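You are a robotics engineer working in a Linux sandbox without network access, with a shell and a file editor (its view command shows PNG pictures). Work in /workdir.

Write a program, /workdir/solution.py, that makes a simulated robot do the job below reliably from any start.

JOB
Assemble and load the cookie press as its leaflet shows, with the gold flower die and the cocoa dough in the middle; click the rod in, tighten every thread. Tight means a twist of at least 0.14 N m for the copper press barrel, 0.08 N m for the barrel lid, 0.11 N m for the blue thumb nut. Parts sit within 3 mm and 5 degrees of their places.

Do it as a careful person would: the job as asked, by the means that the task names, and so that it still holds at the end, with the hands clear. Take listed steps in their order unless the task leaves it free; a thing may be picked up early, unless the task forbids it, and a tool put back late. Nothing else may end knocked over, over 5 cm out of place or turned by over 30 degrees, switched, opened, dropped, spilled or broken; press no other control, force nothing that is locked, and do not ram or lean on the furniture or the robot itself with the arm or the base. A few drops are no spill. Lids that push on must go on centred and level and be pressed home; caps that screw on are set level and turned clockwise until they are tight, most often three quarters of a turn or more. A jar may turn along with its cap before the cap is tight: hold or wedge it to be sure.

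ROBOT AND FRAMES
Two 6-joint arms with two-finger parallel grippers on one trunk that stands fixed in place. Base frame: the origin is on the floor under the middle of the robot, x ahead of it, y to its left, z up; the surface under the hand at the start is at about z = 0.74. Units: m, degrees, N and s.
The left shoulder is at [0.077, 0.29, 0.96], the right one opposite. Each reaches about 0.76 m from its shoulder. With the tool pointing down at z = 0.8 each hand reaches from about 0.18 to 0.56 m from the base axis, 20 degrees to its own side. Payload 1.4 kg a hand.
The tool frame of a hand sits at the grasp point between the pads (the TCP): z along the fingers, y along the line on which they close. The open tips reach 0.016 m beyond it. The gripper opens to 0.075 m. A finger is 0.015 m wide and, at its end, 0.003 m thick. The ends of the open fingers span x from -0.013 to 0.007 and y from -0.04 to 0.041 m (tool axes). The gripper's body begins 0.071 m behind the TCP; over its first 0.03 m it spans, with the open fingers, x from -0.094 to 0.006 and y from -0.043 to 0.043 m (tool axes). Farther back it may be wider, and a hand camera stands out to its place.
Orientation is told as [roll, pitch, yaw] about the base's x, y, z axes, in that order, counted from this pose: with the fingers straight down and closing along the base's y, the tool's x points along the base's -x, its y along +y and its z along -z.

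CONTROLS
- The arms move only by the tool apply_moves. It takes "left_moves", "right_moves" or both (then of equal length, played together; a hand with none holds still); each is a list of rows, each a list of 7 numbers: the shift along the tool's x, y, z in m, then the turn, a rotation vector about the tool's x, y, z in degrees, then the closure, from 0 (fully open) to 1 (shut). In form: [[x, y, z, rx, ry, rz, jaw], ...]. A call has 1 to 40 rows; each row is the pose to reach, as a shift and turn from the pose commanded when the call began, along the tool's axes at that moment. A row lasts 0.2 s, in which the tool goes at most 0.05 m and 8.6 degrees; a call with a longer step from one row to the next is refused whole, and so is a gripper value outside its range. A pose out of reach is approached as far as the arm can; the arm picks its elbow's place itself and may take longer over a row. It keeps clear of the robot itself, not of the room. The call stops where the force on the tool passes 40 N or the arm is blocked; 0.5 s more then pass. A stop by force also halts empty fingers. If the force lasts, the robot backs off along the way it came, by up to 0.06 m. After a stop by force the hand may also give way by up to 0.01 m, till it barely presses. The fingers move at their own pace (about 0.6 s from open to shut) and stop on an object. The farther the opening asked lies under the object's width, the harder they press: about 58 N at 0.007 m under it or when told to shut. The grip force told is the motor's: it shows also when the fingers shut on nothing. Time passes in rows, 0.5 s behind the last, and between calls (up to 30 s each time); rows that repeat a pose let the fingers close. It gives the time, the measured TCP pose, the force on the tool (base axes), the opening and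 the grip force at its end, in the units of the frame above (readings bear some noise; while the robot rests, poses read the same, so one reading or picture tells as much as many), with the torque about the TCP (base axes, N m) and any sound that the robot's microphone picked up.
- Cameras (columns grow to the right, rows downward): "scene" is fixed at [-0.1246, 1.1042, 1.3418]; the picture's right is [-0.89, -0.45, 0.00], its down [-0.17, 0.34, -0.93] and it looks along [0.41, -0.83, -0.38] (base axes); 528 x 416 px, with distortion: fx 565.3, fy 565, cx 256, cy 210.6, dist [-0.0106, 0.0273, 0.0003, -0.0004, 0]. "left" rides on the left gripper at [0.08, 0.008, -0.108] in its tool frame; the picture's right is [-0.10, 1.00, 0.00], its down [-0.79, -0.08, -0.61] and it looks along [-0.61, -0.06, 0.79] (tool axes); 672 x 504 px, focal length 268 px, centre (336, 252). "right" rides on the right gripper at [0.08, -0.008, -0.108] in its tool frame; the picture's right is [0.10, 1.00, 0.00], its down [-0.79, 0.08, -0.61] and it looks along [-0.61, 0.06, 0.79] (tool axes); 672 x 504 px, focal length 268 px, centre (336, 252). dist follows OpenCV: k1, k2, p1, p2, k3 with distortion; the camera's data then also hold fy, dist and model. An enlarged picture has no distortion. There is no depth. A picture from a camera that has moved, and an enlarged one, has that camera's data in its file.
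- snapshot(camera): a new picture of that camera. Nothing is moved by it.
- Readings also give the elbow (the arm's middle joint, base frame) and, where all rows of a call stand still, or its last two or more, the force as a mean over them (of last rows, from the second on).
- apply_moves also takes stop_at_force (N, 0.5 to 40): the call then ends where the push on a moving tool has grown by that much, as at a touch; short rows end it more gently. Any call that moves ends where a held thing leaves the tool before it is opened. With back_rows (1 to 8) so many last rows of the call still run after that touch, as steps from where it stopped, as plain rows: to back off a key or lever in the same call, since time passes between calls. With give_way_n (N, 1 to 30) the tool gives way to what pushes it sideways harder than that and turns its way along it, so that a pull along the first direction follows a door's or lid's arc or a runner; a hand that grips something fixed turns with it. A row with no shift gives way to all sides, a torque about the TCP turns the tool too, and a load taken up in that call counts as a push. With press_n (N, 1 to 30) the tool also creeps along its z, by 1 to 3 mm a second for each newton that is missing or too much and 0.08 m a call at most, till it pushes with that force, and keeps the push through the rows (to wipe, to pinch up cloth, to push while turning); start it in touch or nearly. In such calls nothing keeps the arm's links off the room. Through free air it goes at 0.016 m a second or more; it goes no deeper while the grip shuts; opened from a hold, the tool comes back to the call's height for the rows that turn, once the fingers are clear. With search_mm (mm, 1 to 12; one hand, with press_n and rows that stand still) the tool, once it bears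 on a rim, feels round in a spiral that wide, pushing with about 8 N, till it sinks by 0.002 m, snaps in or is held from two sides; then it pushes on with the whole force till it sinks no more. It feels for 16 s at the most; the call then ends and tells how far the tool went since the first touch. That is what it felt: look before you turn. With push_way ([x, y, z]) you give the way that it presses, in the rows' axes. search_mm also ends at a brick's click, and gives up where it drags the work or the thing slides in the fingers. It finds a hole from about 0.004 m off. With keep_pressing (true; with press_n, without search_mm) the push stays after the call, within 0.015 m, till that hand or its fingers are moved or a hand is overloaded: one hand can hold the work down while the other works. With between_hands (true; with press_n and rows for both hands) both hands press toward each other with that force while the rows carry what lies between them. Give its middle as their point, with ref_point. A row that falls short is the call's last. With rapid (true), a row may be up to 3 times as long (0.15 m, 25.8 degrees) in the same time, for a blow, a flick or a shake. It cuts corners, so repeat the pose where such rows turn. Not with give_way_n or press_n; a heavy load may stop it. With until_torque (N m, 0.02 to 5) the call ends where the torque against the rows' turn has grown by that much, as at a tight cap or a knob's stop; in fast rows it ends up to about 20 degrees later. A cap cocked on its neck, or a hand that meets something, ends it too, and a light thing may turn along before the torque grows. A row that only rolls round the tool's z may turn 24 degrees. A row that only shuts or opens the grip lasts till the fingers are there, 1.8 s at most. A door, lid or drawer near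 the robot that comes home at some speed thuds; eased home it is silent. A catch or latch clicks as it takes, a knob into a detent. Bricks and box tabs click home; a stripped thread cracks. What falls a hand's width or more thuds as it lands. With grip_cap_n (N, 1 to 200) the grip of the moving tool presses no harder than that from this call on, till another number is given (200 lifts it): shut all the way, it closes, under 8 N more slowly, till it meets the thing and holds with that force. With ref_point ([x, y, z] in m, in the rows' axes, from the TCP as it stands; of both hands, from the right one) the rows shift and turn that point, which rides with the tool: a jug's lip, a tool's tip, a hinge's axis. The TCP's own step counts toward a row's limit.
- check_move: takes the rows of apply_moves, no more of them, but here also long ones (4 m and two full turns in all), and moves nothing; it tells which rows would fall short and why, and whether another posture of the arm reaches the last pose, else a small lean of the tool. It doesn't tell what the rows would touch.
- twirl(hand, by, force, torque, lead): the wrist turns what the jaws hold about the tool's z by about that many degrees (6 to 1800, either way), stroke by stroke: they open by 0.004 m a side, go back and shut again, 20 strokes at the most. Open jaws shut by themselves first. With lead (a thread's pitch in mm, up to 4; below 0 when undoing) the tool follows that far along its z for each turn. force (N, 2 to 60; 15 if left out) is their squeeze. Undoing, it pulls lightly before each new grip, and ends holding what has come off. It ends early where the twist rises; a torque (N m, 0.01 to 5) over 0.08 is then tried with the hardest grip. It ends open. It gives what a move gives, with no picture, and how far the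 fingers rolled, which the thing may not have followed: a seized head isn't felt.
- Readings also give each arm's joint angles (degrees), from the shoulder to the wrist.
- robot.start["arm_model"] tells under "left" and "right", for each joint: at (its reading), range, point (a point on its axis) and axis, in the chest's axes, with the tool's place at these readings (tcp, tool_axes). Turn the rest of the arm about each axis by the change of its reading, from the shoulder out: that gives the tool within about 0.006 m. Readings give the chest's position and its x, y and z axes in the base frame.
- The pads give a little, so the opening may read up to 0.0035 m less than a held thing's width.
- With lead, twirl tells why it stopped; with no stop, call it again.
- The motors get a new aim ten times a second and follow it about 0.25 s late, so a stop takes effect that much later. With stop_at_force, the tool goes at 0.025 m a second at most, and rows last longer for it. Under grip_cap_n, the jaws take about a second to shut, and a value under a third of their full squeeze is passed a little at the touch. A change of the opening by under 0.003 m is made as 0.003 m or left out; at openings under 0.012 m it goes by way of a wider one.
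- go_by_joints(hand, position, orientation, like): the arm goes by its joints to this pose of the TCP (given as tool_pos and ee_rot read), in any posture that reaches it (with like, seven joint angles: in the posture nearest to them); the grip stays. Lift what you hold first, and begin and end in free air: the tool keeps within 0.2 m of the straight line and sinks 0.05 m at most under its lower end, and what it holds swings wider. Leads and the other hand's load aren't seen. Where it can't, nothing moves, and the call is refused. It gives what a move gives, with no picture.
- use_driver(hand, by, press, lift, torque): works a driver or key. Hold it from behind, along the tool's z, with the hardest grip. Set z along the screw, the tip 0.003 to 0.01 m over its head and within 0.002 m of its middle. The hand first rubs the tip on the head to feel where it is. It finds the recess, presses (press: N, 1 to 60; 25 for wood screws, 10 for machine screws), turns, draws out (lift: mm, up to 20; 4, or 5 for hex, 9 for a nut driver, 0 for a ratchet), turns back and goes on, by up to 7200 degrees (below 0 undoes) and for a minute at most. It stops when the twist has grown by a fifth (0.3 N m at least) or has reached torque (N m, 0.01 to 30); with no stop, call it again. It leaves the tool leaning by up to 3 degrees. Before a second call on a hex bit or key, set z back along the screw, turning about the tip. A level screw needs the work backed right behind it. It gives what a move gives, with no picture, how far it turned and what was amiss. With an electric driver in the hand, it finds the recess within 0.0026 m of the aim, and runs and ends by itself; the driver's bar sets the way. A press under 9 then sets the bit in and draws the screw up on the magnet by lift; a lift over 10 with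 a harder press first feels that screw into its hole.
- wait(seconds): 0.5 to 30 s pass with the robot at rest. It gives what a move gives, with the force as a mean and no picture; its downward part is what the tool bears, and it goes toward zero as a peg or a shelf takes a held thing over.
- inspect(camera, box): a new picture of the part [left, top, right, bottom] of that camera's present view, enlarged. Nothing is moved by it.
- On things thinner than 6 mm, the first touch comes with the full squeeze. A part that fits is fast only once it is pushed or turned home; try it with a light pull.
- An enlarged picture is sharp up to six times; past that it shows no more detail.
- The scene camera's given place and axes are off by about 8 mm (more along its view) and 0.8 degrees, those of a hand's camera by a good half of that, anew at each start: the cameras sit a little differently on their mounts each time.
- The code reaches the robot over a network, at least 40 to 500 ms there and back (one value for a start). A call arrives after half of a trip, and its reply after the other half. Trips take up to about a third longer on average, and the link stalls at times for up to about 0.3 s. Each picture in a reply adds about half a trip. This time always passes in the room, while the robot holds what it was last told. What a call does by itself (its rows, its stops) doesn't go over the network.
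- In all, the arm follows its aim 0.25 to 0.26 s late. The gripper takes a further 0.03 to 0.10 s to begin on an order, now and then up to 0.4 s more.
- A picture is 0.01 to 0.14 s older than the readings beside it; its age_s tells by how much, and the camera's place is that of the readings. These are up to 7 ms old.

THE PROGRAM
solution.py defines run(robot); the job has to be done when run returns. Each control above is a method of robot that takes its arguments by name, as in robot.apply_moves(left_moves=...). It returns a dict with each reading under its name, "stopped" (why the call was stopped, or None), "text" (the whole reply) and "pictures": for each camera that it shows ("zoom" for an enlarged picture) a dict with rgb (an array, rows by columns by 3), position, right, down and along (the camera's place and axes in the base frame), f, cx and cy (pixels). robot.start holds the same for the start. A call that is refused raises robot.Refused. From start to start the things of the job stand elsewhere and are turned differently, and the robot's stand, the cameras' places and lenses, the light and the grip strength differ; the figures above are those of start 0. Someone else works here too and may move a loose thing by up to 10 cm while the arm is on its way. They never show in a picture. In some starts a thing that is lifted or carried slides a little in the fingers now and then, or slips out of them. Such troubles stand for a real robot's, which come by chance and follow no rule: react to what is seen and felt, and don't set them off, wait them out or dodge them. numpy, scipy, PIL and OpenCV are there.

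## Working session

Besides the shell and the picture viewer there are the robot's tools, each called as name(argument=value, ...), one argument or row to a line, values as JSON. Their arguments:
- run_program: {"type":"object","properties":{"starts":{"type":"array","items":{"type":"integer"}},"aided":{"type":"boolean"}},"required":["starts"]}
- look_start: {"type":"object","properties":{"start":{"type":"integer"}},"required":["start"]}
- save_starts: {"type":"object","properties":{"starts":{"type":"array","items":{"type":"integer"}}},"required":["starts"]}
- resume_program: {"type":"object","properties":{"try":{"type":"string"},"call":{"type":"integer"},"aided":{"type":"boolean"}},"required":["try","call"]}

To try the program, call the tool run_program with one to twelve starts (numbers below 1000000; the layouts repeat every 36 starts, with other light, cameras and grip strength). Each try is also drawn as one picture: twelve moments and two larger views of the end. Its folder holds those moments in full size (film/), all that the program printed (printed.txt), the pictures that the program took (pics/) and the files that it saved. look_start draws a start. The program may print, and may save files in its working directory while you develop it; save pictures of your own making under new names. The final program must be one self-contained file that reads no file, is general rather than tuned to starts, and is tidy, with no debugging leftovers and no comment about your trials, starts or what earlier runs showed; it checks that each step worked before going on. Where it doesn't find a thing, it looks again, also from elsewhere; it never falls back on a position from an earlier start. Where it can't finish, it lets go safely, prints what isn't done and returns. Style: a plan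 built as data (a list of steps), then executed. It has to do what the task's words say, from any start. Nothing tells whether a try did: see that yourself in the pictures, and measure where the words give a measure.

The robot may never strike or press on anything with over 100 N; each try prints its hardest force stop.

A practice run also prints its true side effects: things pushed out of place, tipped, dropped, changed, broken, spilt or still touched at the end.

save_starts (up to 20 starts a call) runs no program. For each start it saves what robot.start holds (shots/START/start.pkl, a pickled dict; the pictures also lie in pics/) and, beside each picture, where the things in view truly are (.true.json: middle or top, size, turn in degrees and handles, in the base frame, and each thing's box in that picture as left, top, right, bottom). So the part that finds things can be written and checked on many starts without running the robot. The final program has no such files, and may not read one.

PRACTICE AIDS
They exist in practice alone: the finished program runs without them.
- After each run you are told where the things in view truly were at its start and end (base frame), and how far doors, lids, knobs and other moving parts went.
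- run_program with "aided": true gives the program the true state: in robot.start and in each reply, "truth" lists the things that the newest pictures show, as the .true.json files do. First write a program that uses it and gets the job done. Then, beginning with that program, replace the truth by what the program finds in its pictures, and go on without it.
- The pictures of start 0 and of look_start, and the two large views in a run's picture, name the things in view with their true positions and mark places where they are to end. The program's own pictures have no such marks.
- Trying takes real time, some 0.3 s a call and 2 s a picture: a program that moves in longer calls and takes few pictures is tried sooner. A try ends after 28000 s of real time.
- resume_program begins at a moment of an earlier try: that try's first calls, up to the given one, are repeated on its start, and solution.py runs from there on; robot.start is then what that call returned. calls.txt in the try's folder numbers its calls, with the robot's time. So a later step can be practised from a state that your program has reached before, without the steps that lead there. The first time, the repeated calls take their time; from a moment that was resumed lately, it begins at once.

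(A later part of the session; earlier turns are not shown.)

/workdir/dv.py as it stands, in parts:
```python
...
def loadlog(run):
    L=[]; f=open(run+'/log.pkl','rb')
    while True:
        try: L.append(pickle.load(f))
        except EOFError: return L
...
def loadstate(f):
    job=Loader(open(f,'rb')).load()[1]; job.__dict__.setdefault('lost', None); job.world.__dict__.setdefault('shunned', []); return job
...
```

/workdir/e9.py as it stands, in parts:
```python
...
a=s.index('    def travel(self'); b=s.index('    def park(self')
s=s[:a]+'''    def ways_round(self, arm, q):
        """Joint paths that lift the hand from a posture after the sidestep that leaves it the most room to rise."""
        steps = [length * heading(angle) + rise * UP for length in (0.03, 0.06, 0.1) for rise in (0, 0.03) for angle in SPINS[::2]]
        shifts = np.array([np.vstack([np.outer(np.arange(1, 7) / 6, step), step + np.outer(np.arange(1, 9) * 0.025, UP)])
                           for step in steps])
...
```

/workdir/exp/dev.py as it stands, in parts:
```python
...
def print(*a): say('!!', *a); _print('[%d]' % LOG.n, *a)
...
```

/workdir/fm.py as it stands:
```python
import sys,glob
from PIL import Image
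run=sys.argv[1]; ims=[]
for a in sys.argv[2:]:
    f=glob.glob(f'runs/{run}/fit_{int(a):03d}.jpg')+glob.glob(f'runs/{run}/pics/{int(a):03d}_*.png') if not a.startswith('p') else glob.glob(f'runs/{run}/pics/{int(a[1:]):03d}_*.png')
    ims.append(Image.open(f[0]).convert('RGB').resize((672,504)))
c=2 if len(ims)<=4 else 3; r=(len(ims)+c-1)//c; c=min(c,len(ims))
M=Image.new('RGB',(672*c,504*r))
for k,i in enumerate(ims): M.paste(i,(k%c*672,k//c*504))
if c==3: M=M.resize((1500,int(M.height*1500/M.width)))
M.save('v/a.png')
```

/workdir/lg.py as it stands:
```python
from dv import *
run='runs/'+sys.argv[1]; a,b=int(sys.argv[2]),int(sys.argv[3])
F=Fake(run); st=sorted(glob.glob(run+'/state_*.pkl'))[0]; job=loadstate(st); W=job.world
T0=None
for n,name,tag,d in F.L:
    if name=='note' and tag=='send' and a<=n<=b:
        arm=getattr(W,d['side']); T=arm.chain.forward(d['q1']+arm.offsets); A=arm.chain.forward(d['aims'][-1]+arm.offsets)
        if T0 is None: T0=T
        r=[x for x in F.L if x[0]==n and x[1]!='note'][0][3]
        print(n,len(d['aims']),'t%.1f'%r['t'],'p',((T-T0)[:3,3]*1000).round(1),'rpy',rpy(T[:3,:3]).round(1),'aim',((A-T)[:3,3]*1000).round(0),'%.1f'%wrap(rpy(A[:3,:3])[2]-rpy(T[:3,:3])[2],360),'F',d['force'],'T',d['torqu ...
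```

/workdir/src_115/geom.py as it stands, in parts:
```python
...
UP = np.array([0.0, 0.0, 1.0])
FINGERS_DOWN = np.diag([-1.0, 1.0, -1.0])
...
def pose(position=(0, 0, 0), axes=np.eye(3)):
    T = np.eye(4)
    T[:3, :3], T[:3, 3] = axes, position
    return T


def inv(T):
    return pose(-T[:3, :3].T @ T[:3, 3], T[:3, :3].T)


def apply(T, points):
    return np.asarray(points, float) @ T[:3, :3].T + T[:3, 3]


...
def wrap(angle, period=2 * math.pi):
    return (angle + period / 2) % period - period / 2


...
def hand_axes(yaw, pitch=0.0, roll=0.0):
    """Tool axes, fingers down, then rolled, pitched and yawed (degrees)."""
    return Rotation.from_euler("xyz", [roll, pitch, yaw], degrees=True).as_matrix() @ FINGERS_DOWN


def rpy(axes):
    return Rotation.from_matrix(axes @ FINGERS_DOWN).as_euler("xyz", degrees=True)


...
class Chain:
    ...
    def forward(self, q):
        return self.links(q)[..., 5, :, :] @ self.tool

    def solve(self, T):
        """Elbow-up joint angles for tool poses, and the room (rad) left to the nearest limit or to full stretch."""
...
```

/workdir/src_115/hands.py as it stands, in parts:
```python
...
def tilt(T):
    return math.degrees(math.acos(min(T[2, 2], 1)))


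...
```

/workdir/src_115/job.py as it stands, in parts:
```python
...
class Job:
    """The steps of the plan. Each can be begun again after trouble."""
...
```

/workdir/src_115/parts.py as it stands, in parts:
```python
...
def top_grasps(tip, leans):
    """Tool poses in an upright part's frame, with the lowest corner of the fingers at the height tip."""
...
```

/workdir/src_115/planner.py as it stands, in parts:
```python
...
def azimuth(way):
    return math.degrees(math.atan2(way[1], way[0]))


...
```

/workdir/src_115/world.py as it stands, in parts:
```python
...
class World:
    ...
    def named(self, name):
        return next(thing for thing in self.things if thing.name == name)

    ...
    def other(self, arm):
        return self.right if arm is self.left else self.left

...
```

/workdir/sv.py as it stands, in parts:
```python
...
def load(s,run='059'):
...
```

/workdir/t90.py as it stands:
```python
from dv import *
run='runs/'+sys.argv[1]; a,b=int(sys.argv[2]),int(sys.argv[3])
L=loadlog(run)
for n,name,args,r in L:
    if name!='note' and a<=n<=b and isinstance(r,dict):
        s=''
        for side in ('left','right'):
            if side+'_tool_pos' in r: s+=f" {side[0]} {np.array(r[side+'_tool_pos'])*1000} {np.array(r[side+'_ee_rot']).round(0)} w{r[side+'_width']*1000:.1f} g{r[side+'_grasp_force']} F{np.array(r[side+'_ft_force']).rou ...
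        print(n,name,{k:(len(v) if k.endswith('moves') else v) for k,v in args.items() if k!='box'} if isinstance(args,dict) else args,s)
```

```bash
cd /workdir && for s in 150 154; do grep -A12 "TRUE before hold" runs/119_start$s/trace.txt | cut -c1-150; done; cat > t134.py <<'E'
from dv import *
for run in sys.argv[1:]:
    R='runs/'+run; L=loadlog(R); job=loadstate(R+'/state_16.pkl'); W=job.world; holder=W.other(job.worker)
    n16=int([l for l in open(R+'/trace.txt') if 'state 16' in l][0].split(']')[0][1:])
    h=azimuth(W.named('handle').T[:3,0]); foot=job.foot.T; out=[]
    for n,name,tag,d in L:
        if n<=n16 or name!='note': continue
        if tag=='find' and d['name']=='foot' and d['side']==holder.side and d['T'] is not None: foot=d['T']
        if tag=='send' and d['side']==holder.side:
            T=holder.chain.forward(d['q1']+holder.offsets); rel=apply(inv(T),foot[:3,3]+0.158*UP)*1000
            out.append('%d:%s%s'%(n,rel.round(1),'G' if d['options'] else ''))
            if 'grip_cap_n' in d['options']: break
    print(run,'askew %.0f lean %.0f xz %.1f'%(wrap(h-azimuth(T[:3,2])+90,180),tilt(T@pose(axes=FINGERS_DOWN)),T[2,0]),' '.join(out[-5:]))
E
python3 t134.py $(ls runs | grep ^119_) 115_start145 115_start140 114_start106
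```

```text
[735]    TRUE before hold rel +0 rod -62.0 z 0.906 t 0 handle 28.0 z 0.938 t 0 nut -103.0 z 0.958 t 0
[738]   find foot sup 0.83 seen 401 shift [3.61 5.6  0.59] turn [ 0.65 -0.42  0.  ]
[740]   find foot sup 0.86 seen 443 shift [ 0.7  -1.33  1.25] turn [ 0.19 -0.07  0.  ]
[746]   find foot sup 0.70 seen 621 shift [-3.22 -7.63  0.71] turn [-0.73  0.3   0.  ]
[747]   find nut sup 0.70 seen 97 shift [-0.56 -0.05  0.95] turn [-1.41 -0.92 -0.  ]
[747]   level nut 212.1 tilt 2.6
[749]    TRUE held rel -6 rod -64.0 z 0.906 t 0 handle 20.0 z 0.938 t 0 nut -105.0 z 0.958 t 0
[751]   find nut sup 0.63 seen 95 shift [ 2.01 -1.98 -0.67] turn [ 0.   -0.06  0.  ]
[756]    TRUE gripped rel -6 rod -64.0 z 0.906 t 0 handle 20.0 z 0.938 t 0 nut -105.0 z 0.958 t 0
[757]   twist nut asked 85 screwed 85 result None tq [-0.1   0.06  0.01] F [0.1 1.  2.1] w 24.5
[761]   find nut sup 0.74 seen 94 shift [ 0.19 -0.3   0.3 ] turn [-0.01  0.07  0.  ]
[765]    TRUE gripped rel -6 rod -64.0 z 0.906 t 0 handle 20.0 z 0.938 t 0 nut 171.0 z 0.958 t 0
[766]   twist nut asked 85 screwed 169 result None tq [0.03 0.   0.05] F [-0.5  0.5 -0.1] w 24.5
[753]    TRUE before hold rel -1 rod -57.0 z 0.906 t 0 handle 122.0 z 0.938 t 0 nut -85.0 z 0.958 t 0
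[757]   find foot sup 0.79 seen 425 shift [1.78 4.54 0.5 ] turn [0.63 0.22 0.  ]
[759]   find foot sup 0.79 seen 423 shift [ 1.9  -1.67  1.05] turn [0.22 0.12 0.  ]
[764]   find foot sup 0.75 seen 335 shift [-5.74 -4.17  0.4 ] turn [-0.59  0.1   0.  ]
[765]   find nut sup 0.77 seen 97 shift [ 0.01 -0.41  1.34] turn [ 1.75  1.43 -0.  ]
[765]   level nut 212.9 tilt 1.5
[767]    TRUE held rel +2 rod -57.0 z 0.907 t 1 handle 125.0 z 0.938 t 1 nut -85.0 z 0.958 t 1
[768]   find nut sup 0.79 seen 95 shift [ 0.44 -0.23 -0.67] turn [-0.   -0.01 -0.  ]
[772]    TRUE gripped rel +2 rod -57.0 z 0.907 t 1 handle 125.0 z 0.938 t 1 nut -85.0 z 0.958 t 1
[774]   twist nut asked 145 screwed 145 result None tq [ 0.03 -0.09  0.08] F [ 2.7 -1.4  2. ] w 24.9
[778]   find nut sup 0.71 seen 95 shift [ 0.83 -0.3  -0.39] turn [ 0.02 -0.04  0.  ]
[782]    TRUE gripped rel +2 rod -57.0 z 0.906 t 0 handle 125.0 z 0.938 t 0 nut 131.0 z 0.958 t 0
[784]   twist nut asked 145 screwed 290 result None tq [0.   0.06 0.04] F [ 3.3 -0.7  1.9] w 25.2
119_start106 askew 0 lean 86 xz -1.0 813:[ 0.9 -1.2 30.4] 815:[-1.6  1.2  6. ] 816:[-1.3  0.9  6.2] 817:[-1.6  0.6  6.1] 818:[-1.9  0.5  5.9]G
119_start139 askew 5 lean 86 xz -1.0 679:[-6.7  0.1 68.3] 681:[-0.5 -2.1 32.7] 683:[-0.6 -0.3  7.8] 684:[-0.   0.9  8.2] 685:[0.1 0.5 8. ]G
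119_start140 askew -7 lean 92 xz -1.0 685:[-0.5  0.9  6.2] 686:[-0.3 -1.6  6.2] 687:[-1.4 -0.8  6.4] 688:[-1.5 -0.8  6.3] 689:[-1.5 -0.2  6.2]G
119_start143 askew 6 lean 92 xz -1.0 694:[ 3.8  1.6 68. ] 696:[ 0.3 -1.  32.5] 698:[ 0.6 -0.7  7. ] 699:[ 0.9 -0.4  7.4] 700:[ 0.9 -0.5  7.4]G
119_start145 askew -0 lean 85 xz -1.0 710:[ 0.6 -1.3  6.4] 711:[-2.7  0.3  7. ] 712:[-2.   0.4  7.2] 713:[-2.3  0.8  7.3] 714:[-2.3  0.6  7.3]G
119_start148 askew 4 lean 92 xz -1.0 684:[ 1.  -0.6 66.8] 686:[ 2.1  0.4 30.5] 688:[0.3 0.1 6.8] 689:[ 0.7 -0.   7.1] 690:[0.5 0.3 6.9]G
119_start150 askew 18 lean 86 xz -1.0 739:[ 1.1  1.1 31.1] 741:[1.2 0.3 6. ] 742:[0.3 0.2 6.7] 743:[0.4 0.3 6.9] 744:[0.4 0.  6.5]G
119_start154 askew -21 lean 87 xz -1.0 756:[-5.3  3.4 68.3] 758:[ 2.3 -1.9 32.4] 760:[ 0.1 -0.   7.1] 761:[0.3 0.1 7.2] 762:[0.3 0.3 7. ]G
119_start156 askew 6 lean 92 xz -1.0 666:[-1.4 -2.  31.5] 668:[-0.4 -0.2  8.1] 669:[-0.8  0.   7. ] 670:[-0.9  0.2  7.3] 671:[-1.  -0.1  7.8]G
119_start157 askew 10 lean 92 xz -1.0 839:[ 1.5 -2.2 31.1] 841:[ 0.5 -0.4  6. ] 842:[-0.7  0.7  6.6] 843:[-1.2  0.6  6.6] 844:[-0.8  0.8  6.6]G
119_start158 askew -3 lean 86 xz -1.0 699:[-0.6  2.3  6.9] 700:[-0.6 -1.2  7.3] 701:[-1.  -0.7  7.4] 702:[-1.2 -1.5  7.4] 703:[-1.   0.2  7.4]G
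119_start159 askew -0 lean 86 xz -1.0 690:[-4.8 -0.7 69.7] 692:[ 4.2  0.5 32.1] 694:[0.1 0.4 6.9] 695:[0.6 1.6 7. ] 696:[0.6 1.1 6.9]G
115_start145 askew 0 lean 86 xz -1.0 708:[ 4.5  1.4 30.8] 710:[ 1.1 -1.   7.5] 711:[1.3 0.1 7.8] 712:[ 1.4 -0.4  7.8] 713:[1.4 0.1 7.8]G
115_start140 askew -6 lean 92 xz -1.0 657:[ 5.3 -4.1 70.1] 659:[ 4.1 -0.7 30.2] 661:[0.5 0.3 7.1] 662:[0.9 0.4 7.1] 663:[0.6 0.1 7.2]G
114_start106 askew -2 lean 86 xz -1.0 815:[-7.3 -0.9 67.7] 817:[ 0.1 -0.  28.7] 819:[-0.9  0.8  5.7] 820:[-0.1  1.4  5.9] 821:[-0.2  0.8  5.7]G
```

```bash
cd /workdir && python3 fm.py 114_start106 859 867 967 988 1008 1009; python3 t90.py 114_start106 860 867 | cut -c1-230; python3 lg.py 114_start106 964 1004 | cut -c1-170
```

```text
860 apply_moves {'left_moves': 1}  l [398.4 247.3 967.4] [  2.  -2. 106.] w40.9 g0.1 F[0. 0. 1.] r [391.9 251.8 919.5] [-79. -86. 141.] w8.7 g58.2 F[-1.  0.  0.]
861 apply_moves {'left_moves': 2, 'grip_cap_n': 35}  l [398.4 247.5 967.4] [  2.  -2. 106.] w24.6 g33.3 F[-1.  0. -0.] r [391.9 251.8 919.5] [-79. -86. 141.] w8.7 g58.1 F[-1. -2.  1.]
862 apply_moves {'left_moves': 5, 'rapid': True}  l [397.2 247.7 969.6] [ 2.  1. 37.] w24.6 g33.9 F[-3.  1.  0.] r [391.9 251.7 919.5] [-78. -86. 140.] w8.7 g57.9 F[ 0. -1.  0.]
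863 apply_moves {'left_moves': 5, 'rapid': True}  l [397.9 250.1 970.9] [ -0.   3. -33.] w24.6 g33.6 F[0. 1. 0.] r [392.  251.7 919.6] [-79. -86. 141.] w8.7 g58.1 F[ 0. -1.  0.]
864 apply_moves {'left_moves': 1}  l [397.5 250.5 971. ] [ -0.   3. -33.] w24.6 g33.7 F[-1.  1.  0.] r [392.  251.7 919.5] [-79. -86. 141.] w8.7 g58.1 F[-0. -2.  0.]
865 apply_moves {'left_moves': 2}  l [397.6 250.5 971. ] [ -0.   3. -33.] w41.4 g0.0 F[-0.  1. -1.] r [391.9 251.8 919.5] [-79. -86. 141.] w8.7 g57.7 F[ 0. -0. -0.]
866 apply_moves {'left_moves': 9, 'rapid': True}  l [397.5 248.1 966.3] [  2.  -2. 107.] w41.4 g0.0 F[ 0. -0.  0.] r [391.9 251.8 919.5] [-79. -86. 141.] w8.7 g57.5 F[-0. -2.  0.]
867 inspect {'camera': 'left'} 
964 1 t1228.2 p [0. 0. 0.] rpy [ 0.3  0.5 21.5] aim [-1. -1. -0.] -0.2 F [0.  0.3 1. ] T [-0.09 -0.03  0.02] w24.8 
965 2 t1229.4 p [-0.  -0.   0.1] rpy [ 0.3  0.5 21.5] aim [-1. -1. -0.] -0.2 F [-0.04 -0.02 -0.35] T [ 0.01  0.   -0.04] w40.9 
966 3 t1230.6 p [1.7 0.2 0.7] rpy [-0.1 -0.  69.8] aim [-2.  2.  2.] 0.9 F [ 0.6 -0.4  0.1] T [-0.04 -0.03 -0.02] w40.9 
968 1 t1231.7 p [0.9 0.8 0.9] rpy [ 0.3 -0.1 70. ] aim [-1.  1. -1.] 0.4 F [-3.2  0.  -0.7] T [-0.01 -0.01  0.01] w40.9 
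969 1 t1232.5 p [ 1.2 -0.9  0.8] rpy [ 0.1 -0.1 69.9] aim [-0.  1. -0.] 0.2 F [1.  0.3 0.5] T [ 0.    0.01 -0.03] w40.9 
970 2 t1234.1 p [0.8 0.1 0.9] rpy [ 0.3 -0.  70. ] aim [ 0.  0. -0.] 0.1 F [-1.17  0.08 -0.1 ] T [-0.01 -0.06  0.02] w24.6 
971 1 t1234.9 p [0.1 0.1 0.7] rpy [ 0.1  0.1 65.6] aim [ 1. -0. -3.] -0.9 F [-3.8  0.   0.2] T [0.11 0.01 0.08] w24.6 
972 1 t1235.7 p [-0.1 -0.2  0.6] rpy [ 0.2  0.1 60.8] aim [ 1.  1. -3.] -1.1 F [-2.8 -0.3  0.2] T [-0.04 -0.02  0.08] w24.6 
973 1 t1236.5 p [-0.3  0.3  0.5] rpy [ 0.3  0.4 55.5] aim [ 1.  1. -3.] -0.8 F [-3.2 -0.2  0. ] T [ 0.11 -0.03  0.07] w24.6 
974 1 t1237.3 p [-0.4  0.1  0.4] rpy [ 0.3  0.5 50.6] aim [ 1.  1. -3.] -0.9 F [-3.5  0.4 -0.6] T [-0.05 -0.04  0.03] w24.6 
975 1 t1238.0 p [-0.6  0.4  0.4] rpy [ 0.3  0.5 45.8] aim [ 1.  1. -3.] -1.1 F [-2.5  0.7  0.5] T [-0.12  0.01  0.06] w24.6 
976 1 t1238.8 p [-0.4  0.7  0.6] rpy [ 0.3  0.9 41.1] aim [ 1.  0. -3.] -1.4 F [-3.7  0.6 -0.2] T [-0.04  0.06  0.14] w24.6 
977 1 t1239.6 p [-0.9  0.8  0.6] rpy [ 0.   0.9 35.9] aim [ 4.  0. -3.] -1.2 F [-2.4  0.8  0.8] T [-0.08  0.01  0.07] w25.1 
978 1 t1240.5 p [-0.8  0.6  0.6] rpy [ 0.   0.7 30.7] aim [ 4.  0. -3.] -1.0 F [-1.   0.1  0.3] T [-0.2   0.02  0.1 ] w25.1 
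979 1 t1241.3 p [-0.7  0.9  0.1] rpy [-0.   0.8 25.6] aim [ 4.  0. -3.] -0.9 F [-6.   0.9 -0.6] T [-0.17 -0.14  0.08] w25.1 
980 1 t1242.1 p [-0.6  1.1  0.3] rpy [-0.   0.9 20.6] aim [ 3. -0. -3.] -0.9 F [-3.3  1.4  0. ] T [-0.22 -0.07  0.04] w25.1 
981 1 t1242.9 p [-0.9  1.4  0.5] rpy [-0.4  0.5 15.9] aim [ 3. -0.  6.] -1.2 F [-0.4  1.4 -1.3] T [-0.22  0.01  0.07] w25.1 
982 1 t1243.6 p [-1.4  1.7  0.2] rpy [-0.3  0.4 10.9] aim [ 2. -0. -2.] -1.2 F [-3.7  1.2 -0.3] T [-0.28  0.02  0.05] w25.1 
983 1 t1244.4 p [-0.9  1.7  0.3] rpy [-0.3  0.9  5.8] aim [ 1. -0. -2.] -1.1 F [-3.5  1.8 -0.5] T [-0.25 -0.06  0.06] w25.1 
984 1 t1245.2 p [-1.1  1.9  0.4] rpy [-0.4  0.5  0.8] aim [ 0. -0.  3.] -1.1 F [3.9 0.3 1.9] T [-0.22  0.11  0.11] w25.1 
985 1 t1245.9 p [-1.3  2.3  0.3] rpy [-0.5  0.6  0.9] aim [-0.  0. -0.] 0.1 F [0.5 0.8 0.6] T [-0.1  -0.03  0.06] w25.1 
986 2 t1247.1 p [-1.5  2.7  0.3] rpy [-0.5  0.6  1. ] aim [ 0.  0. -0.] -0.0 F [0.42 0.05 0.04] T [ 0.02 -0.02  0.02] w41.2 
987 5 t1248.7 p [ 1.8  2.9 -0.4] rpy [ 0.   0.1 70.2] aim [-1.  2.  2.] 0.8 F [ 3.  -0.7  1.8] T [-0.03  0.08 -0.01] w41.2 
989 1 t1249.6 p [3.7 3.6 0.4] rpy [-0.6 -0.2 70.4] aim [2. 2. 4.] 0.5 F [3.4 0.1 0.2] T [0.   0.02 0.  ] w41.2 
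990 1 t1250.4 p [4.1 3.7 0.4] rpy [-0.7 -0.3 70.4] aim [-0.  1. -0.] 0.2 F [0.8 0.1 1.4] T [ 0.01  0.02 -0.02] w41.2 
991 2 t1251.9 p [4.4 3.9 0.6] rpy [-0.8 -0.3 70.4] aim [-1.  1. -1.] 0.2 F [ 1.62 -0.51  0.91] T [0.02 0.   0.01] w24.6 
992 1 t1252.8 p [4.1 4.  0.6] rpy [-1.  -0.1 65.8] aim [ 1. -1. -3.] -0.7 F [-1.5 -1.1 -0.1] T [ 0.11 -0.02  0.09] w24.6 
993 1 t1253.6 p [4.2 4.2 0.4] rpy [-0.9  0.1 60.7] aim [ 1.  0. -3.] -0.6 F [-4.4 -0.8 -0.5] T [ 0.01 -0.19  0.07] w24.6 
994 1 t1254.5 p [4.3 3.6 0.4] rpy [-0.8  0.4 56.1] aim [ 1.  1. -3.] -0.9 F [-1.2 -0.8  0.1] T [ 0.04 -0.04  0.05] w24.6 
995 1 t1255.2 p [3.9 3.1 0.1] rpy [-1.   0.3 51.3] aim [ 2.  1. -3.] -1.1 F [-2.2  1.   0.1] T [-0.1   0.02  0.05] w24.6 
996 1 t1256.0 p [4.2 2.7 0.1] rpy [-0.9  0.4 46.3] aim [ 1.  2. -3.] -1.1 F [-3.  -0.2  0.3] T [-0.05 -0.05  0.07] w24.6 
997 1 t1256.8 p [4.1 3.  0.1] rpy [-1.2  0.3 41.8] aim [ 1.  1. -3.] -1.6 F [-3.2 -0.3  0.2] T [-0.05  0.    0.12] w24.6 
998 1 t1257.5 p [4.1 3.  0.4] rpy [-1.   0.4 36.9] aim [ 2.  1. -3.] -1.7 F [-4.7 -0.4 -0.4] T [-0.07 -0.13  0.21] w24.6 
999 1 t1258.3 p [4.3 3.  0.4] rpy [-1.1  0.4 32.6] aim [ 2.  1. -3.] -2.4 F [-3.1 -0.2  0.2] T [-0.09 -0.06  0.27] w24.6 
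1001 1 t1260.1 p [4.6 3.3 0.6] rpy [-1.2  0.3 32.8] aim [4. 0. 1.] 0.1 F [-0.5  0.5 -0.3] T [-0.08 -0.04 -0.05] w24.6 
1002 1 t1260.9 p [4.4 3.8 0.4] rpy [-1.3  0.5 32.9] aim [ 0. -1. -0.] -0.1 F [-1.4 -1.   0.4] T [-0.06 -0.07  0.02] w24.6 
1003 2 t1262.1 p [4.4 3.5 0.3] rpy [-1.2  0.4 32.8] aim [ 0. -0. -0.] 0.0 F [-0.62  0.3  -0.21] T [-0.03  0.01  0.  ] w41.4 
1004 5 t1263.6 p [ 4.8  3.9 26.6] rpy [-0.9  0.6 32.8] aim [ 1.  0. -1.] -0.2 F [-4.6  1.3 -0.7] T [-0.03  0.   -0.01] w41.4 
```

View /workdir/v/a.png

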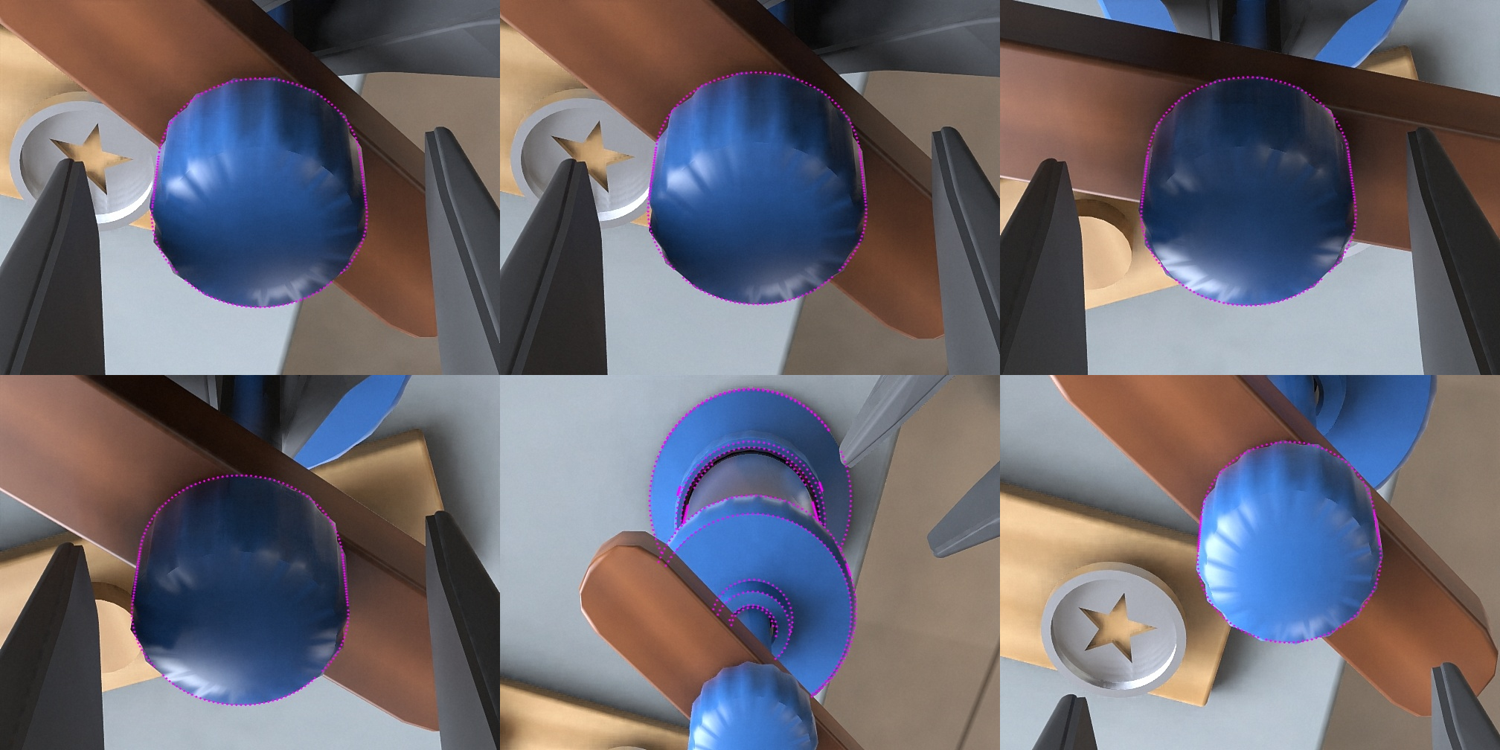

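```bash
cd /workdir && python3 lg.py 115_start145 869 908 | cut -c1-150; python3 t90.py 115_start145 876 892 | sed 's/.* r \[/r [/' | cut -c1-100; python3 t90.py 114_start106 970 1001 | sed 's/.* r \[/r [/' | cut -c1-100 | awk 'NR%2'
```

```text
869 5 t1216.0 p [0. 0. 0.] rpy [ 0.2  0.2 29.3] aim [ 3. -4. -1.] -0.8 F [-4.6  2.7  0. ] T [-0.01 -0.13  0.06] w24.9 
870 5 t1217.7 p [-0.2 -0.1  0.3] rpy [ -0.1   0.1 -33. ] aim [-0. -3.  3.] -1.0 F [1.5 0.2 0. ] T [ 0.03 -0.09  0.05] w24.6 
871 1 t1218.5 p [-0.   0.3  0.1] rpy [  0.    0.2 -32.9] aim [ 2. -2.  1.] -0.2 F [-1.3  0.4 -1.2] T [ 0.04 -0.02  0.  ] w24.6 
872 2 t1219.6 p [ 0.1  0.4 -0.1] rpy [  0.    0.2 -32.8] aim [ 1. -2.  1.] -0.3 F [-0.64  0.43 -0.29] T [ 0.01  0.01 -0.01] w41.7 
873 6 t1221.5 p [ 2.2 -2.2  1.2] rpy [-0.5 -0.2 63.6] aim [1. 3. 1.] 0.7 F [ 1.2 -0.6  1.1] T [ 0.    0.03 -0.01] w41.7 
875 1 t1222.7 p [0.1 0.  0.7] rpy [ 0.2 -0.1 63.8] aim [2. 1. 1.] 0.3 F [-0.8 -0.1 -0.7] T [-0.03 -0.03 -0.01] w41.7 
876 1 t1223.6 p [ 0.3 -0.1  0.7] rpy [ 0.1 -0.1 63.8] aim [ 3. -0.  1.] 0.1 F [-0.1  0.1 -0.8] T [0.06 0.02 0.01] w41.7 
877 2 t1225.7 p [0.3 0.  0.8] rpy [ 0.2 -0.1 63.8] aim [ 3. -0.  1.] 0.1 F [-0.71 -0.26 -0.27] T [ 0.01 -0.05  0.  ] w24.9 
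878 1 t1226.5 p [-0.2 -1.2  0.6] rpy [ 0.7  0.2 58.9] aim [ 3. -0. -1.] -0.4 F [-4.9  1.4  0.7] T [-0.05 -0.2   0.03] w24.9 
879 1 t1227.4 p [ 0.2 -0.8  0.6] rpy [ 0.4  0.3 54.1] aim [ 6. -0. -1.] -0.6 F [-1.8  0.9 -0.3] T [0.03 0.02 0.04] w24.9 
880 1 t1228.3 p [ 0.  -0.9  0.6] rpy [ 0.4  0.4 49.2] aim [ 6. -0. -1.] -0.7 F [-0.6 -0.6  0.4] T [0.02 0.12 0.05] w24.9 
881 1 t1229.2 p [-0.4 -0.5  0.6] rpy [ 0.3  0.4 44.5] aim [ 6. -1. -2.] -1.0 F [-2.7  1.6 -0.3] T [-0.02  0.07  0.07] w24.9 
882 1 t1230.1 p [-0.8 -0.3  0.5] rpy [ 0.   0.3 39.4] aim [ 7. -1. -2.] -0.9 F [-2.5  0.4 -0.8] T [0.08 0.15 0.06] w24.9 
883 1 t1230.9 p [-0.8 -0.2  0.6] rpy [ 0.4  0.7 34.3] aim [ 4. -0. -1.] -0.8 F [-2.3  1.6 -0.1] T [0.11 0.07 0.06] w24.6 
884 1 t1231.8 p [-0.4 -0.3  0.3] rpy [ 0.3  0.5 29.4] aim [ 6. -1. -1.] -0.9 F [-3.7  1.2 -0.9] T [0.   0.1  0.04] w24.9 
885 1 t1232.7 p [-0.3 -0.   0.4] rpy [ 0.3  0.5 24.5] aim [ 6. -1. -2.] -1.0 F [-3.4  1.1 -0.7] T [0.01 0.01 0.07] w24.9 
886 1 t1233.6 p [-0.3 -0.   0.2] rpy [ 0.4  0.5 19.2] aim [ 6. -1. -2.] -0.7 F [-3.3  1.3 -0.4] T [-0.06  0.    0.04] w24.9 
887 1 t1234.5 p [-0.4  0.   0.1] rpy [ 0.3  0.4 14.3] aim [ 6. -1. -2.] -0.8 F [-2.3  1.1  0.1] T [0.04 0.09 0.04] w24.9 
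888 1 t1235.3 p [-0.4  0.4  0.2] rpy [0.1 0.7 9.4] aim [ 6. -2. -2.] -0.9 F [-1.8 -0.8 -0.9] T [0.16 0.04 0.04] w24.9 
889 1 t1236.2 p [-0.8  0.5  0.3] rpy [0.  0.4 4.8] aim [ 7. -2.  2.] -1.3 F [-2.9  1.1 -1.6] T [0.08 0.03 0.07] w24.9 
890 1 t1237.1 p [-0.7  0.6 -0. ] rpy [0.1 0.3 0.2] aim [ 7. -2. -1.] -1.7 F [-2.6  1.   0.4] T [0.04 0.06 0.15] w24.9 
891 1 t1238.0 p [-0.6  0.8  0. ] rpy [-0.1  0.4 -4.9] aim [ 5. -2. -1.] -1.6 F [-2.8 -0.1  0.1] T [0.02 0.04 0.2 ] w24.9 
892 1 t1238.9 p [-0.7  1.   0. ] rpy [-0.2  0.5 -4.7] aim [ 3. -1.  0.] -0.1 F [-1.4  0.6  0.4] T [ 0.04 -0.03  0.04] w24.9 
893 2 t1240.1 p [-0.7  1.1  0.1] rpy [-0.2  0.5 -4.7] aim [ 3. -1.  0.] -0.1 F [-1.04  0.49 -0.83] T [ 0.06  0.   -0.02] w41.7 
894 4 t1241.6 p [2.6 1.5 1.6] rpy [-0.6  0.  63.7] aim [1. 1. 0.] 0.8 F [ 3.5 -1.5  1.1] T [ 0.01  0.   -0.04] w41.7 
896 1 t1242.8 p [1.9 0.8 1.6] rpy [-0.5  0.3 63.9] aim [ 0. -0. -5.] 0.4 F [ 0.6 -0.4  0.8] T [ 0.05  0.01 -0.04] w41.7 
897 1 t1243.8 p [ 1.6  1.5 -2.3] rpy [ 0.5  0.3 64. ] aim [ 1.  1. -3.] 0.0 F [ 1.4 -0.2  0.5] T [-0.03  0.02  0.02] w41.7 
898 1 t1244.8 p [ 1.8  1.5 -1.8] rpy [ 0.4  0.4 64. ] aim [2. 0. 0.] 0.2 F [ 1.5 -1.8  0.3] T [0.08 0.03 0.03] w41.7 
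899 2 t1246.5 p [ 1.5  1.6 -1.9] rpy [ 0.5  0.4 63.9] aim [ 3. -0.  0.] 0.3 F [-0.36 -0.34 -0.05] T [ 0.03 -0.02 -0.04] w24.6 
900 1 t1247.3 p [ 1.2  1.2 -2.1] rpy [ 0.9  0.5 60. ] aim [ 3.  0. -1.] -1.4 F [-2.2  1.9 -0.2] T [-0.07 -0.04  0.15] w24.6 
901 1 t1248.2 p [ 1.5  1.2 -2.1] rpy [ 0.4  0.8 55.1] aim [ 5. -1. -2.] -1.5 F [-2.6 -0.8  0.3] T [0.02 0.12 0.2 ] w24.6 
902 1 t1249.1 p [ 1.9  0.9 -2. ] rpy [ 1.   1.1 50.6] aim [ 2.  1. -2.] -2.0 F [-0.8  0.1  0.6] T [-0.03 -0.07  0.27] w24.6 
904 1 t1251.1 p [ 2.3  1.2 -2.1] rpy [ 0.7  0.9 46. ] aim [ 5. -1. -2.] -2.4 F [-2.1  0.5  0. ] T [0.02 0.09 0.29] w24.6 
906 1 t1253.2 p [ 1.8  1.5 -1.8] rpy [ 0.4  0.7 46.1] aim [ 2. -0.  2.] 0.1 F [1.4 0.5 0. ] T [-0.08  0.05 -0.02] w24.6 
907 1 t1254.1 p [ 1.9  1.6 -1.8] rpy [ 0.4  0.8 46.1] aim [ 2. -0.  0.] 0.1 F [ 2.5 -1.3  2.7] T [-0.01  0.03  0.04] w24.6 
908 2 t1255.3 p [ 1.7  1.5 -2. ] rpy [ 0.5  0.7 46.1] aim [2. 0. 0.] 0.1 F [ 0.99 -0.06  0.67] T [-0.01  0.03  0.01] w41.4 
r [349.4 169.5 902.8] [ 23. -85.  37.] w8.7 g60.2 F[-1.  0.  0.]
r [349.5 169.5 902.8] [ 23. -85.  37.] w8.7 g59.8 F[1. 0. 0.]
r [349.6 169.5 902.8] [ 25. -85.  34.] w8.7 g59.5 F[ 1. -0. -0.]
r [349.6 169.5 902.9] [ 25. -85.  34.] w8.7 g59.7 F[ 0.  0. -0.]
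r [349.6 169.5 902.9] [ 25. -85.  34.] w8.7 g60.1 F[-1.  0.  0.]
r [349.6 169.5 902.8] [ 24. -85.  36.] w8.7 g59.9 F[ 0. -0. -0.]
r [349.5 169.5 902.8] [ 21. -86.  38.] w8.7 g60.2 F[ 0.  0. -0.]
r [349.6 169.6 903. ] [ 22. -86.  37.] w9.0 g60.3 F[-1.  1.  1.]
r [349.6 169.5 902.8] [ 22. -85.  37.] w8.7 g59.9 F[0. 0. 0.]
r [349.6 169.5 902.8] [ 23. -85.  37.] w8.7 g59.6 F[ 0. -1.  0.]
r [349.6 169.5 902.8] [ 23. -85.  37.] w8.7 g60.3 F[ 0.  0. -0.]
r [349.6 169.5 902.7] [ 22. -85.  37.] w8.7 g60.1 F[-0.  0.  0.]
r [349.6 169.4 902.7] [ 23. -85.  37.] w8.7 g60.5 F[0. 0. 0.]
r [349.6 169.5 902.7] [ 22. -85.  37.] w8.7 g60.5 F[0. 0. 0.]
r [349.6 169.5 902.6] [ 22. -85.  37.] w8.7 g60.3 F[ 0. -0.  0.]
r [349.6 169.5 902.6] [ 22. -85.  37.] w8.7 g60.0 F[ 0.  1. -0.]
r [349.6 169.5 902.6] [ 22. -85.  37.] w8.7 g59.8 F[0. 0. 0.]
r [392.1 251.9 919.5] [-80. -86. 142.] w8.7 g57.6 F[-1. -1.  0.]
r [391.9 252.  919.4] [-80. -86. 142.] w8.7 g57.7 F[-0.  1.  0.]
r [391.9 252.  919.3] [-80. -86. 142.] w8.7 g58.3 F[ 0. -0.  0.]
r [392.  252.  919.4] [-80. -86. 142.] w8.7 g58.3 F[ 0.  0. -1.]
r [393.1 251.3 919.2] [-80. -86. 142.] w8.7 g58.2 F[-1.  0.  0.]
r [393.  251.4 919.2] [-79. -86. 141.] w8.7 g57.8 F[ 1. -1.  0.]
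r [392.9 251.4 919.1] [-79. -86. 140.] w8.7 g57.8 F[ 0. -0.  1.]
r [393.  251.3 919.1] [-78. -86. 140.] w8.7 g58.0 F[-2. -1. -0.]
r [392.8 251.4 919.1] [-79. -86. 140.] w8.7 g58.2 F[ 0. -1.  0.]
988 inspect {'camera': 'left'} 
r [392.8 251.4 919.1] [-79. -86. 141.] w8.7 g57.9 F[-0. -0. -0.]
r [392.8 251.4 919. ] [-79. -86. 141.] w8.7 g58.4 F[-1. -1. -1.]
r [392.7 251.5 919. ] [-78. -86. 140.] w8.7 g58.3 F[1. 0. 1.]
r [392.7 251.6 919. ] [-78. -86. 140.] w8.7 g58.0 F[-1.  0.  1.]
r [392.9 251.5 918.9] [-78. -86. 139.] w8.7 g58.2 F[-0. -0.  0.]
r [393.  251.4 919. ] [-78. -86. 139.] w8.7 g57.6 F[ 1. -0. -1.]
```

```bash
cd /workdir && python3 - <<'E'
import glob, cv2, numpy as np, json
R='runs/116_start156'
fs=sorted(glob.glob(R+'/pics/*.png'),key=lambda f:int(f.split('/')[-1].split('_')[0]))[-30:]
ims=[]
for f in fs:
    im=cv2.resize(cv2.imread(f),(280,210))
    d=json.load(open(f[:-4]+'.json'))
    cv2.putText(im,f.split('/')[-1][:4]+' %.0f'%np.degrees(np.arctan2(d['right'][1],d['right'][0])),(5,20),0,0.6,(0,0,255),2)
    ims.append(im)
cv2.imwrite('v/a.png',np.vstack([np.hstack(ims[i:i+6]) for i in range(0,30,6)]))
E
```

```text
(no output)
```

View /workdir/v/a.png

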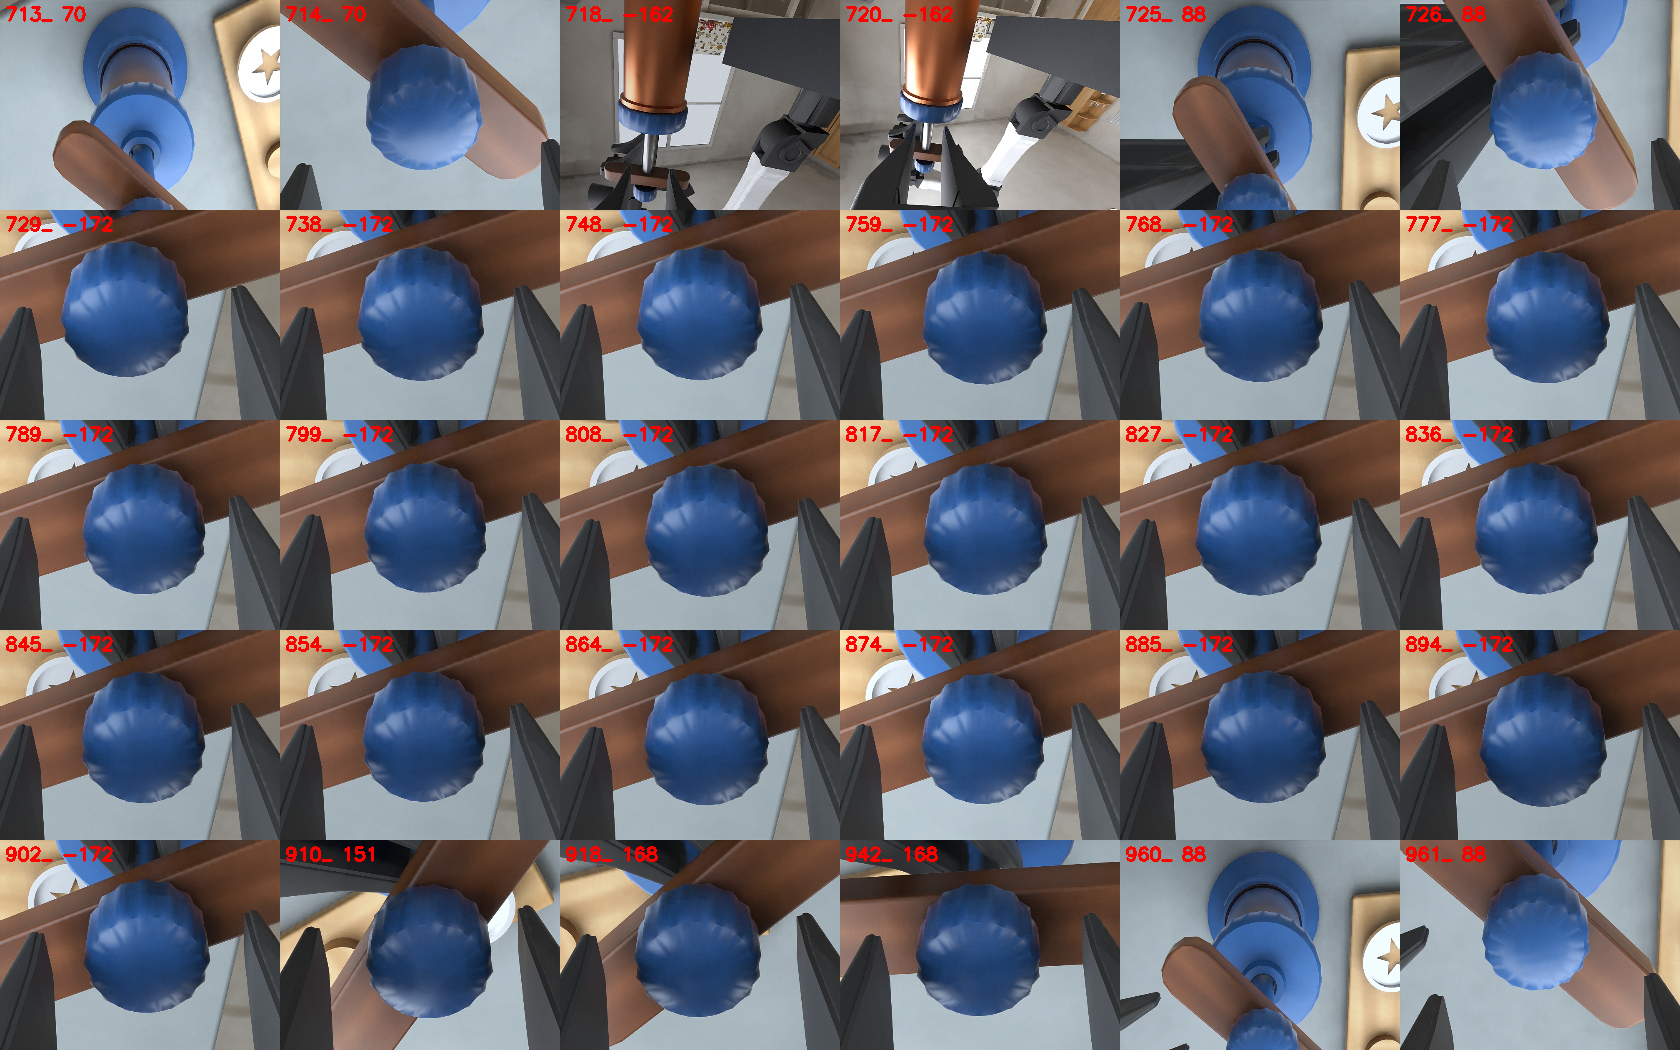

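```bash
cd /workdir
sed -n '/def move(/,/def find(/p' src/world.py | head -60; grep -n "def turned\|def spun\|def shifted\|def best_of\|class Fit" -A7 src/geom.py src/edges.py | grep -v '^--' | cut -d- -f3- | head -50; python3 - <<'E'
from dv import *
job=loadstate('runs/119_start150/state_16.pkl')
for arm in job.world.arms:
    q=arm.chain.solve(pose([0.35,0.2*arm.sign,0.95],hand_axes(0,0)))[0]
    A=arm.chain.forward(q); B=arm.chain.forward(q+[0,0,0,0,0,math.pi])
    print(arm.side,rpy(arm.chain.forward(q+[0,0,0,0,0,.1])[:3,:3]), 'axis in tool',apply(inv(A),(A[:3,3]+B[:3,3])/2)*1000, np.degrees(q))
print(top_grasps(0.002,[0])[0])
E
```

```text
    def move(self, thing, T):
        """Note a thing's new pose; the foot takes along what is built on it."""
        for rider in self.pressed[1:] if thing.name == "foot" else []:
            rider.T = T @ inv(thing.T) @ rider.T
        thing.T = T

    def press(self):
        """The foot and all that is built on it, as one thing."""
        whole = Thing("press", self.pressed[0].T, [FOOT])
        whole.body = [(shape, inv(whole.T) @ T) for thing in self.pressed for shape, T in thing.solids()]
        return whole

    def inside(self, points):
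        """How far the points lie within the table's outline."""
        return -(points[..., :2] @ self.table[:, :2].T + self.table[:, 2]).max(-1)

    def ground(self, thing, point):
        """The height above the table at which a thing would stand at a point."""
        for bed in self.standing():
            if bed.name in BEDS.get(thing.name, ()) and bed.distance(np.r_[point[:2], TABLE + 0.002]) < 0:
                return BEDS[thing.name][bed.name]
        return 0.0

    def other(self, arm):
        return self.right if arm is self.left else self.left

    def standing(self, ignore=()):
        return [thing for thing in self.things if thing.T is not None and thing.grip is None and thing not in ignore]

    def loose_round(self, thing, within):
        """The parts that lie loose on the table within a distance of a thing, the nearest first."""
        others = [other for other in self.standing([thing] + self.pressed) if other.name in LOOSE]
        gaps = [(other.distance(thing.corners()).min(), other) for other in others]
        return [other for distance, other in sorted(gaps, key=first) if distance < within]

    def clearance(self, arm, q, width=None, ignore=(), alone=False):
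        """Least distance of the arm from all else for each posture in q; alone omits its load and the other arm."""
        centres, radii = arm.balls(q, width)
        guard = np.r_[radii[:-9] + 0.02, radii[-9] + 0.002]
        over_table = (centres[..., 2] - radii - TABLE + 0.006).min(-1)
        room = np.minimum(over_table, (self.shelf.distance(centres[..., :-8, :]) - guard).min(-1))
        if not alone:
            room = np.minimum(room, self.apart(arm, q, width, self.other(arm).q) - 0.005)
        if arm.held and not alone:
            tool = arm.chain.forward(q)
            corners = carried(tool, arm.held.corners(arm.held.grip))
            room = np.minimum(room, corners[..., 2].min(-1) - TABLE + 0.01)
            centres, radii = np.concatenate([centres, corners], -2), np.r_[radii, np.zeros(corners.shape[-2])]
        for thing in self.standing(ignore):
            corners = thing.corners()
            near = np.all((centres > corners.min(0) - 0.08) & (centres < corners.max(0) + 0.08), -1)
            if near.any():
                distance = np.full(near.shape, 0.08)
                distance[near] = thing.distance(centres[near])
                room = np.minimum(room, (distance - radii).min(-1))
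        return room

    def apart(self, arm, q, width, others):
        """Least distance of the arm from the other one, whose joint angles are given."""
        (mine, radii), (theirs, sizes) = arm.balls(q, width), self.other(arm).balls(others)
src/geom.py:59:def shifted(T, shift):
    return pose(T[:3, 3] + shift, T[:3, :3])


src/geom.py:63:def turned(T, vector, about):
    R = rot(vector)
    return pose(about + R @ (T[:3, 3] - about), R @ T[:3, :3])


src/geom.py:68:def spun(T, degrees):
    """The pose turned about the upright through its origin by each of the angles."""
    return np.array([turned(T, UP * math.radians(angle), T[:3, 3]) for angle in degrees])


def swing(a, b):
    """Rotation vector that takes direction a to direction b."""
    c = np.cross(a, b)
src/edges.py:210:class Fit:
    """A pose found in a picture. support is the share of the expected edges that are there."""

    def __init__(self, T, support, seen, doubt):
        self.T, self.support, self.seen, self.doubt = T, support, seen, doubt
        self.merit = support - 0.006 * doubt


src/edges.py:218:def best_of(fits):
    return max(filter(None, fits), key=lambda fit: fit.merit, default=None)


def likely_shifts(picture, solids, edges, frame, spread, count):
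    """Shifts (in the frame's axes) at which the visible edges of the solids match the picture best."""
    poses = [T for _, T in solids]
    owner, points, tangents = edges
left [0.   0.   5.73] axis in tool [-43.96   0.03   0.  ] [16.63 17.18 90.43 72.52 89.62 16.61]
right [-0.   -0.   -5.73] axis in tool [-43.95  -0.07   0.  ] [16.68 17.27 90.52 72.42 89.81 16.7 ]
[[-1.    0.    0.    0.  ]
 [ 0.    1.    0.   -0.  ]
 [ 0.    0.   -1.    0.02]
 [ 0.    0.    0.    1.  ]]
```

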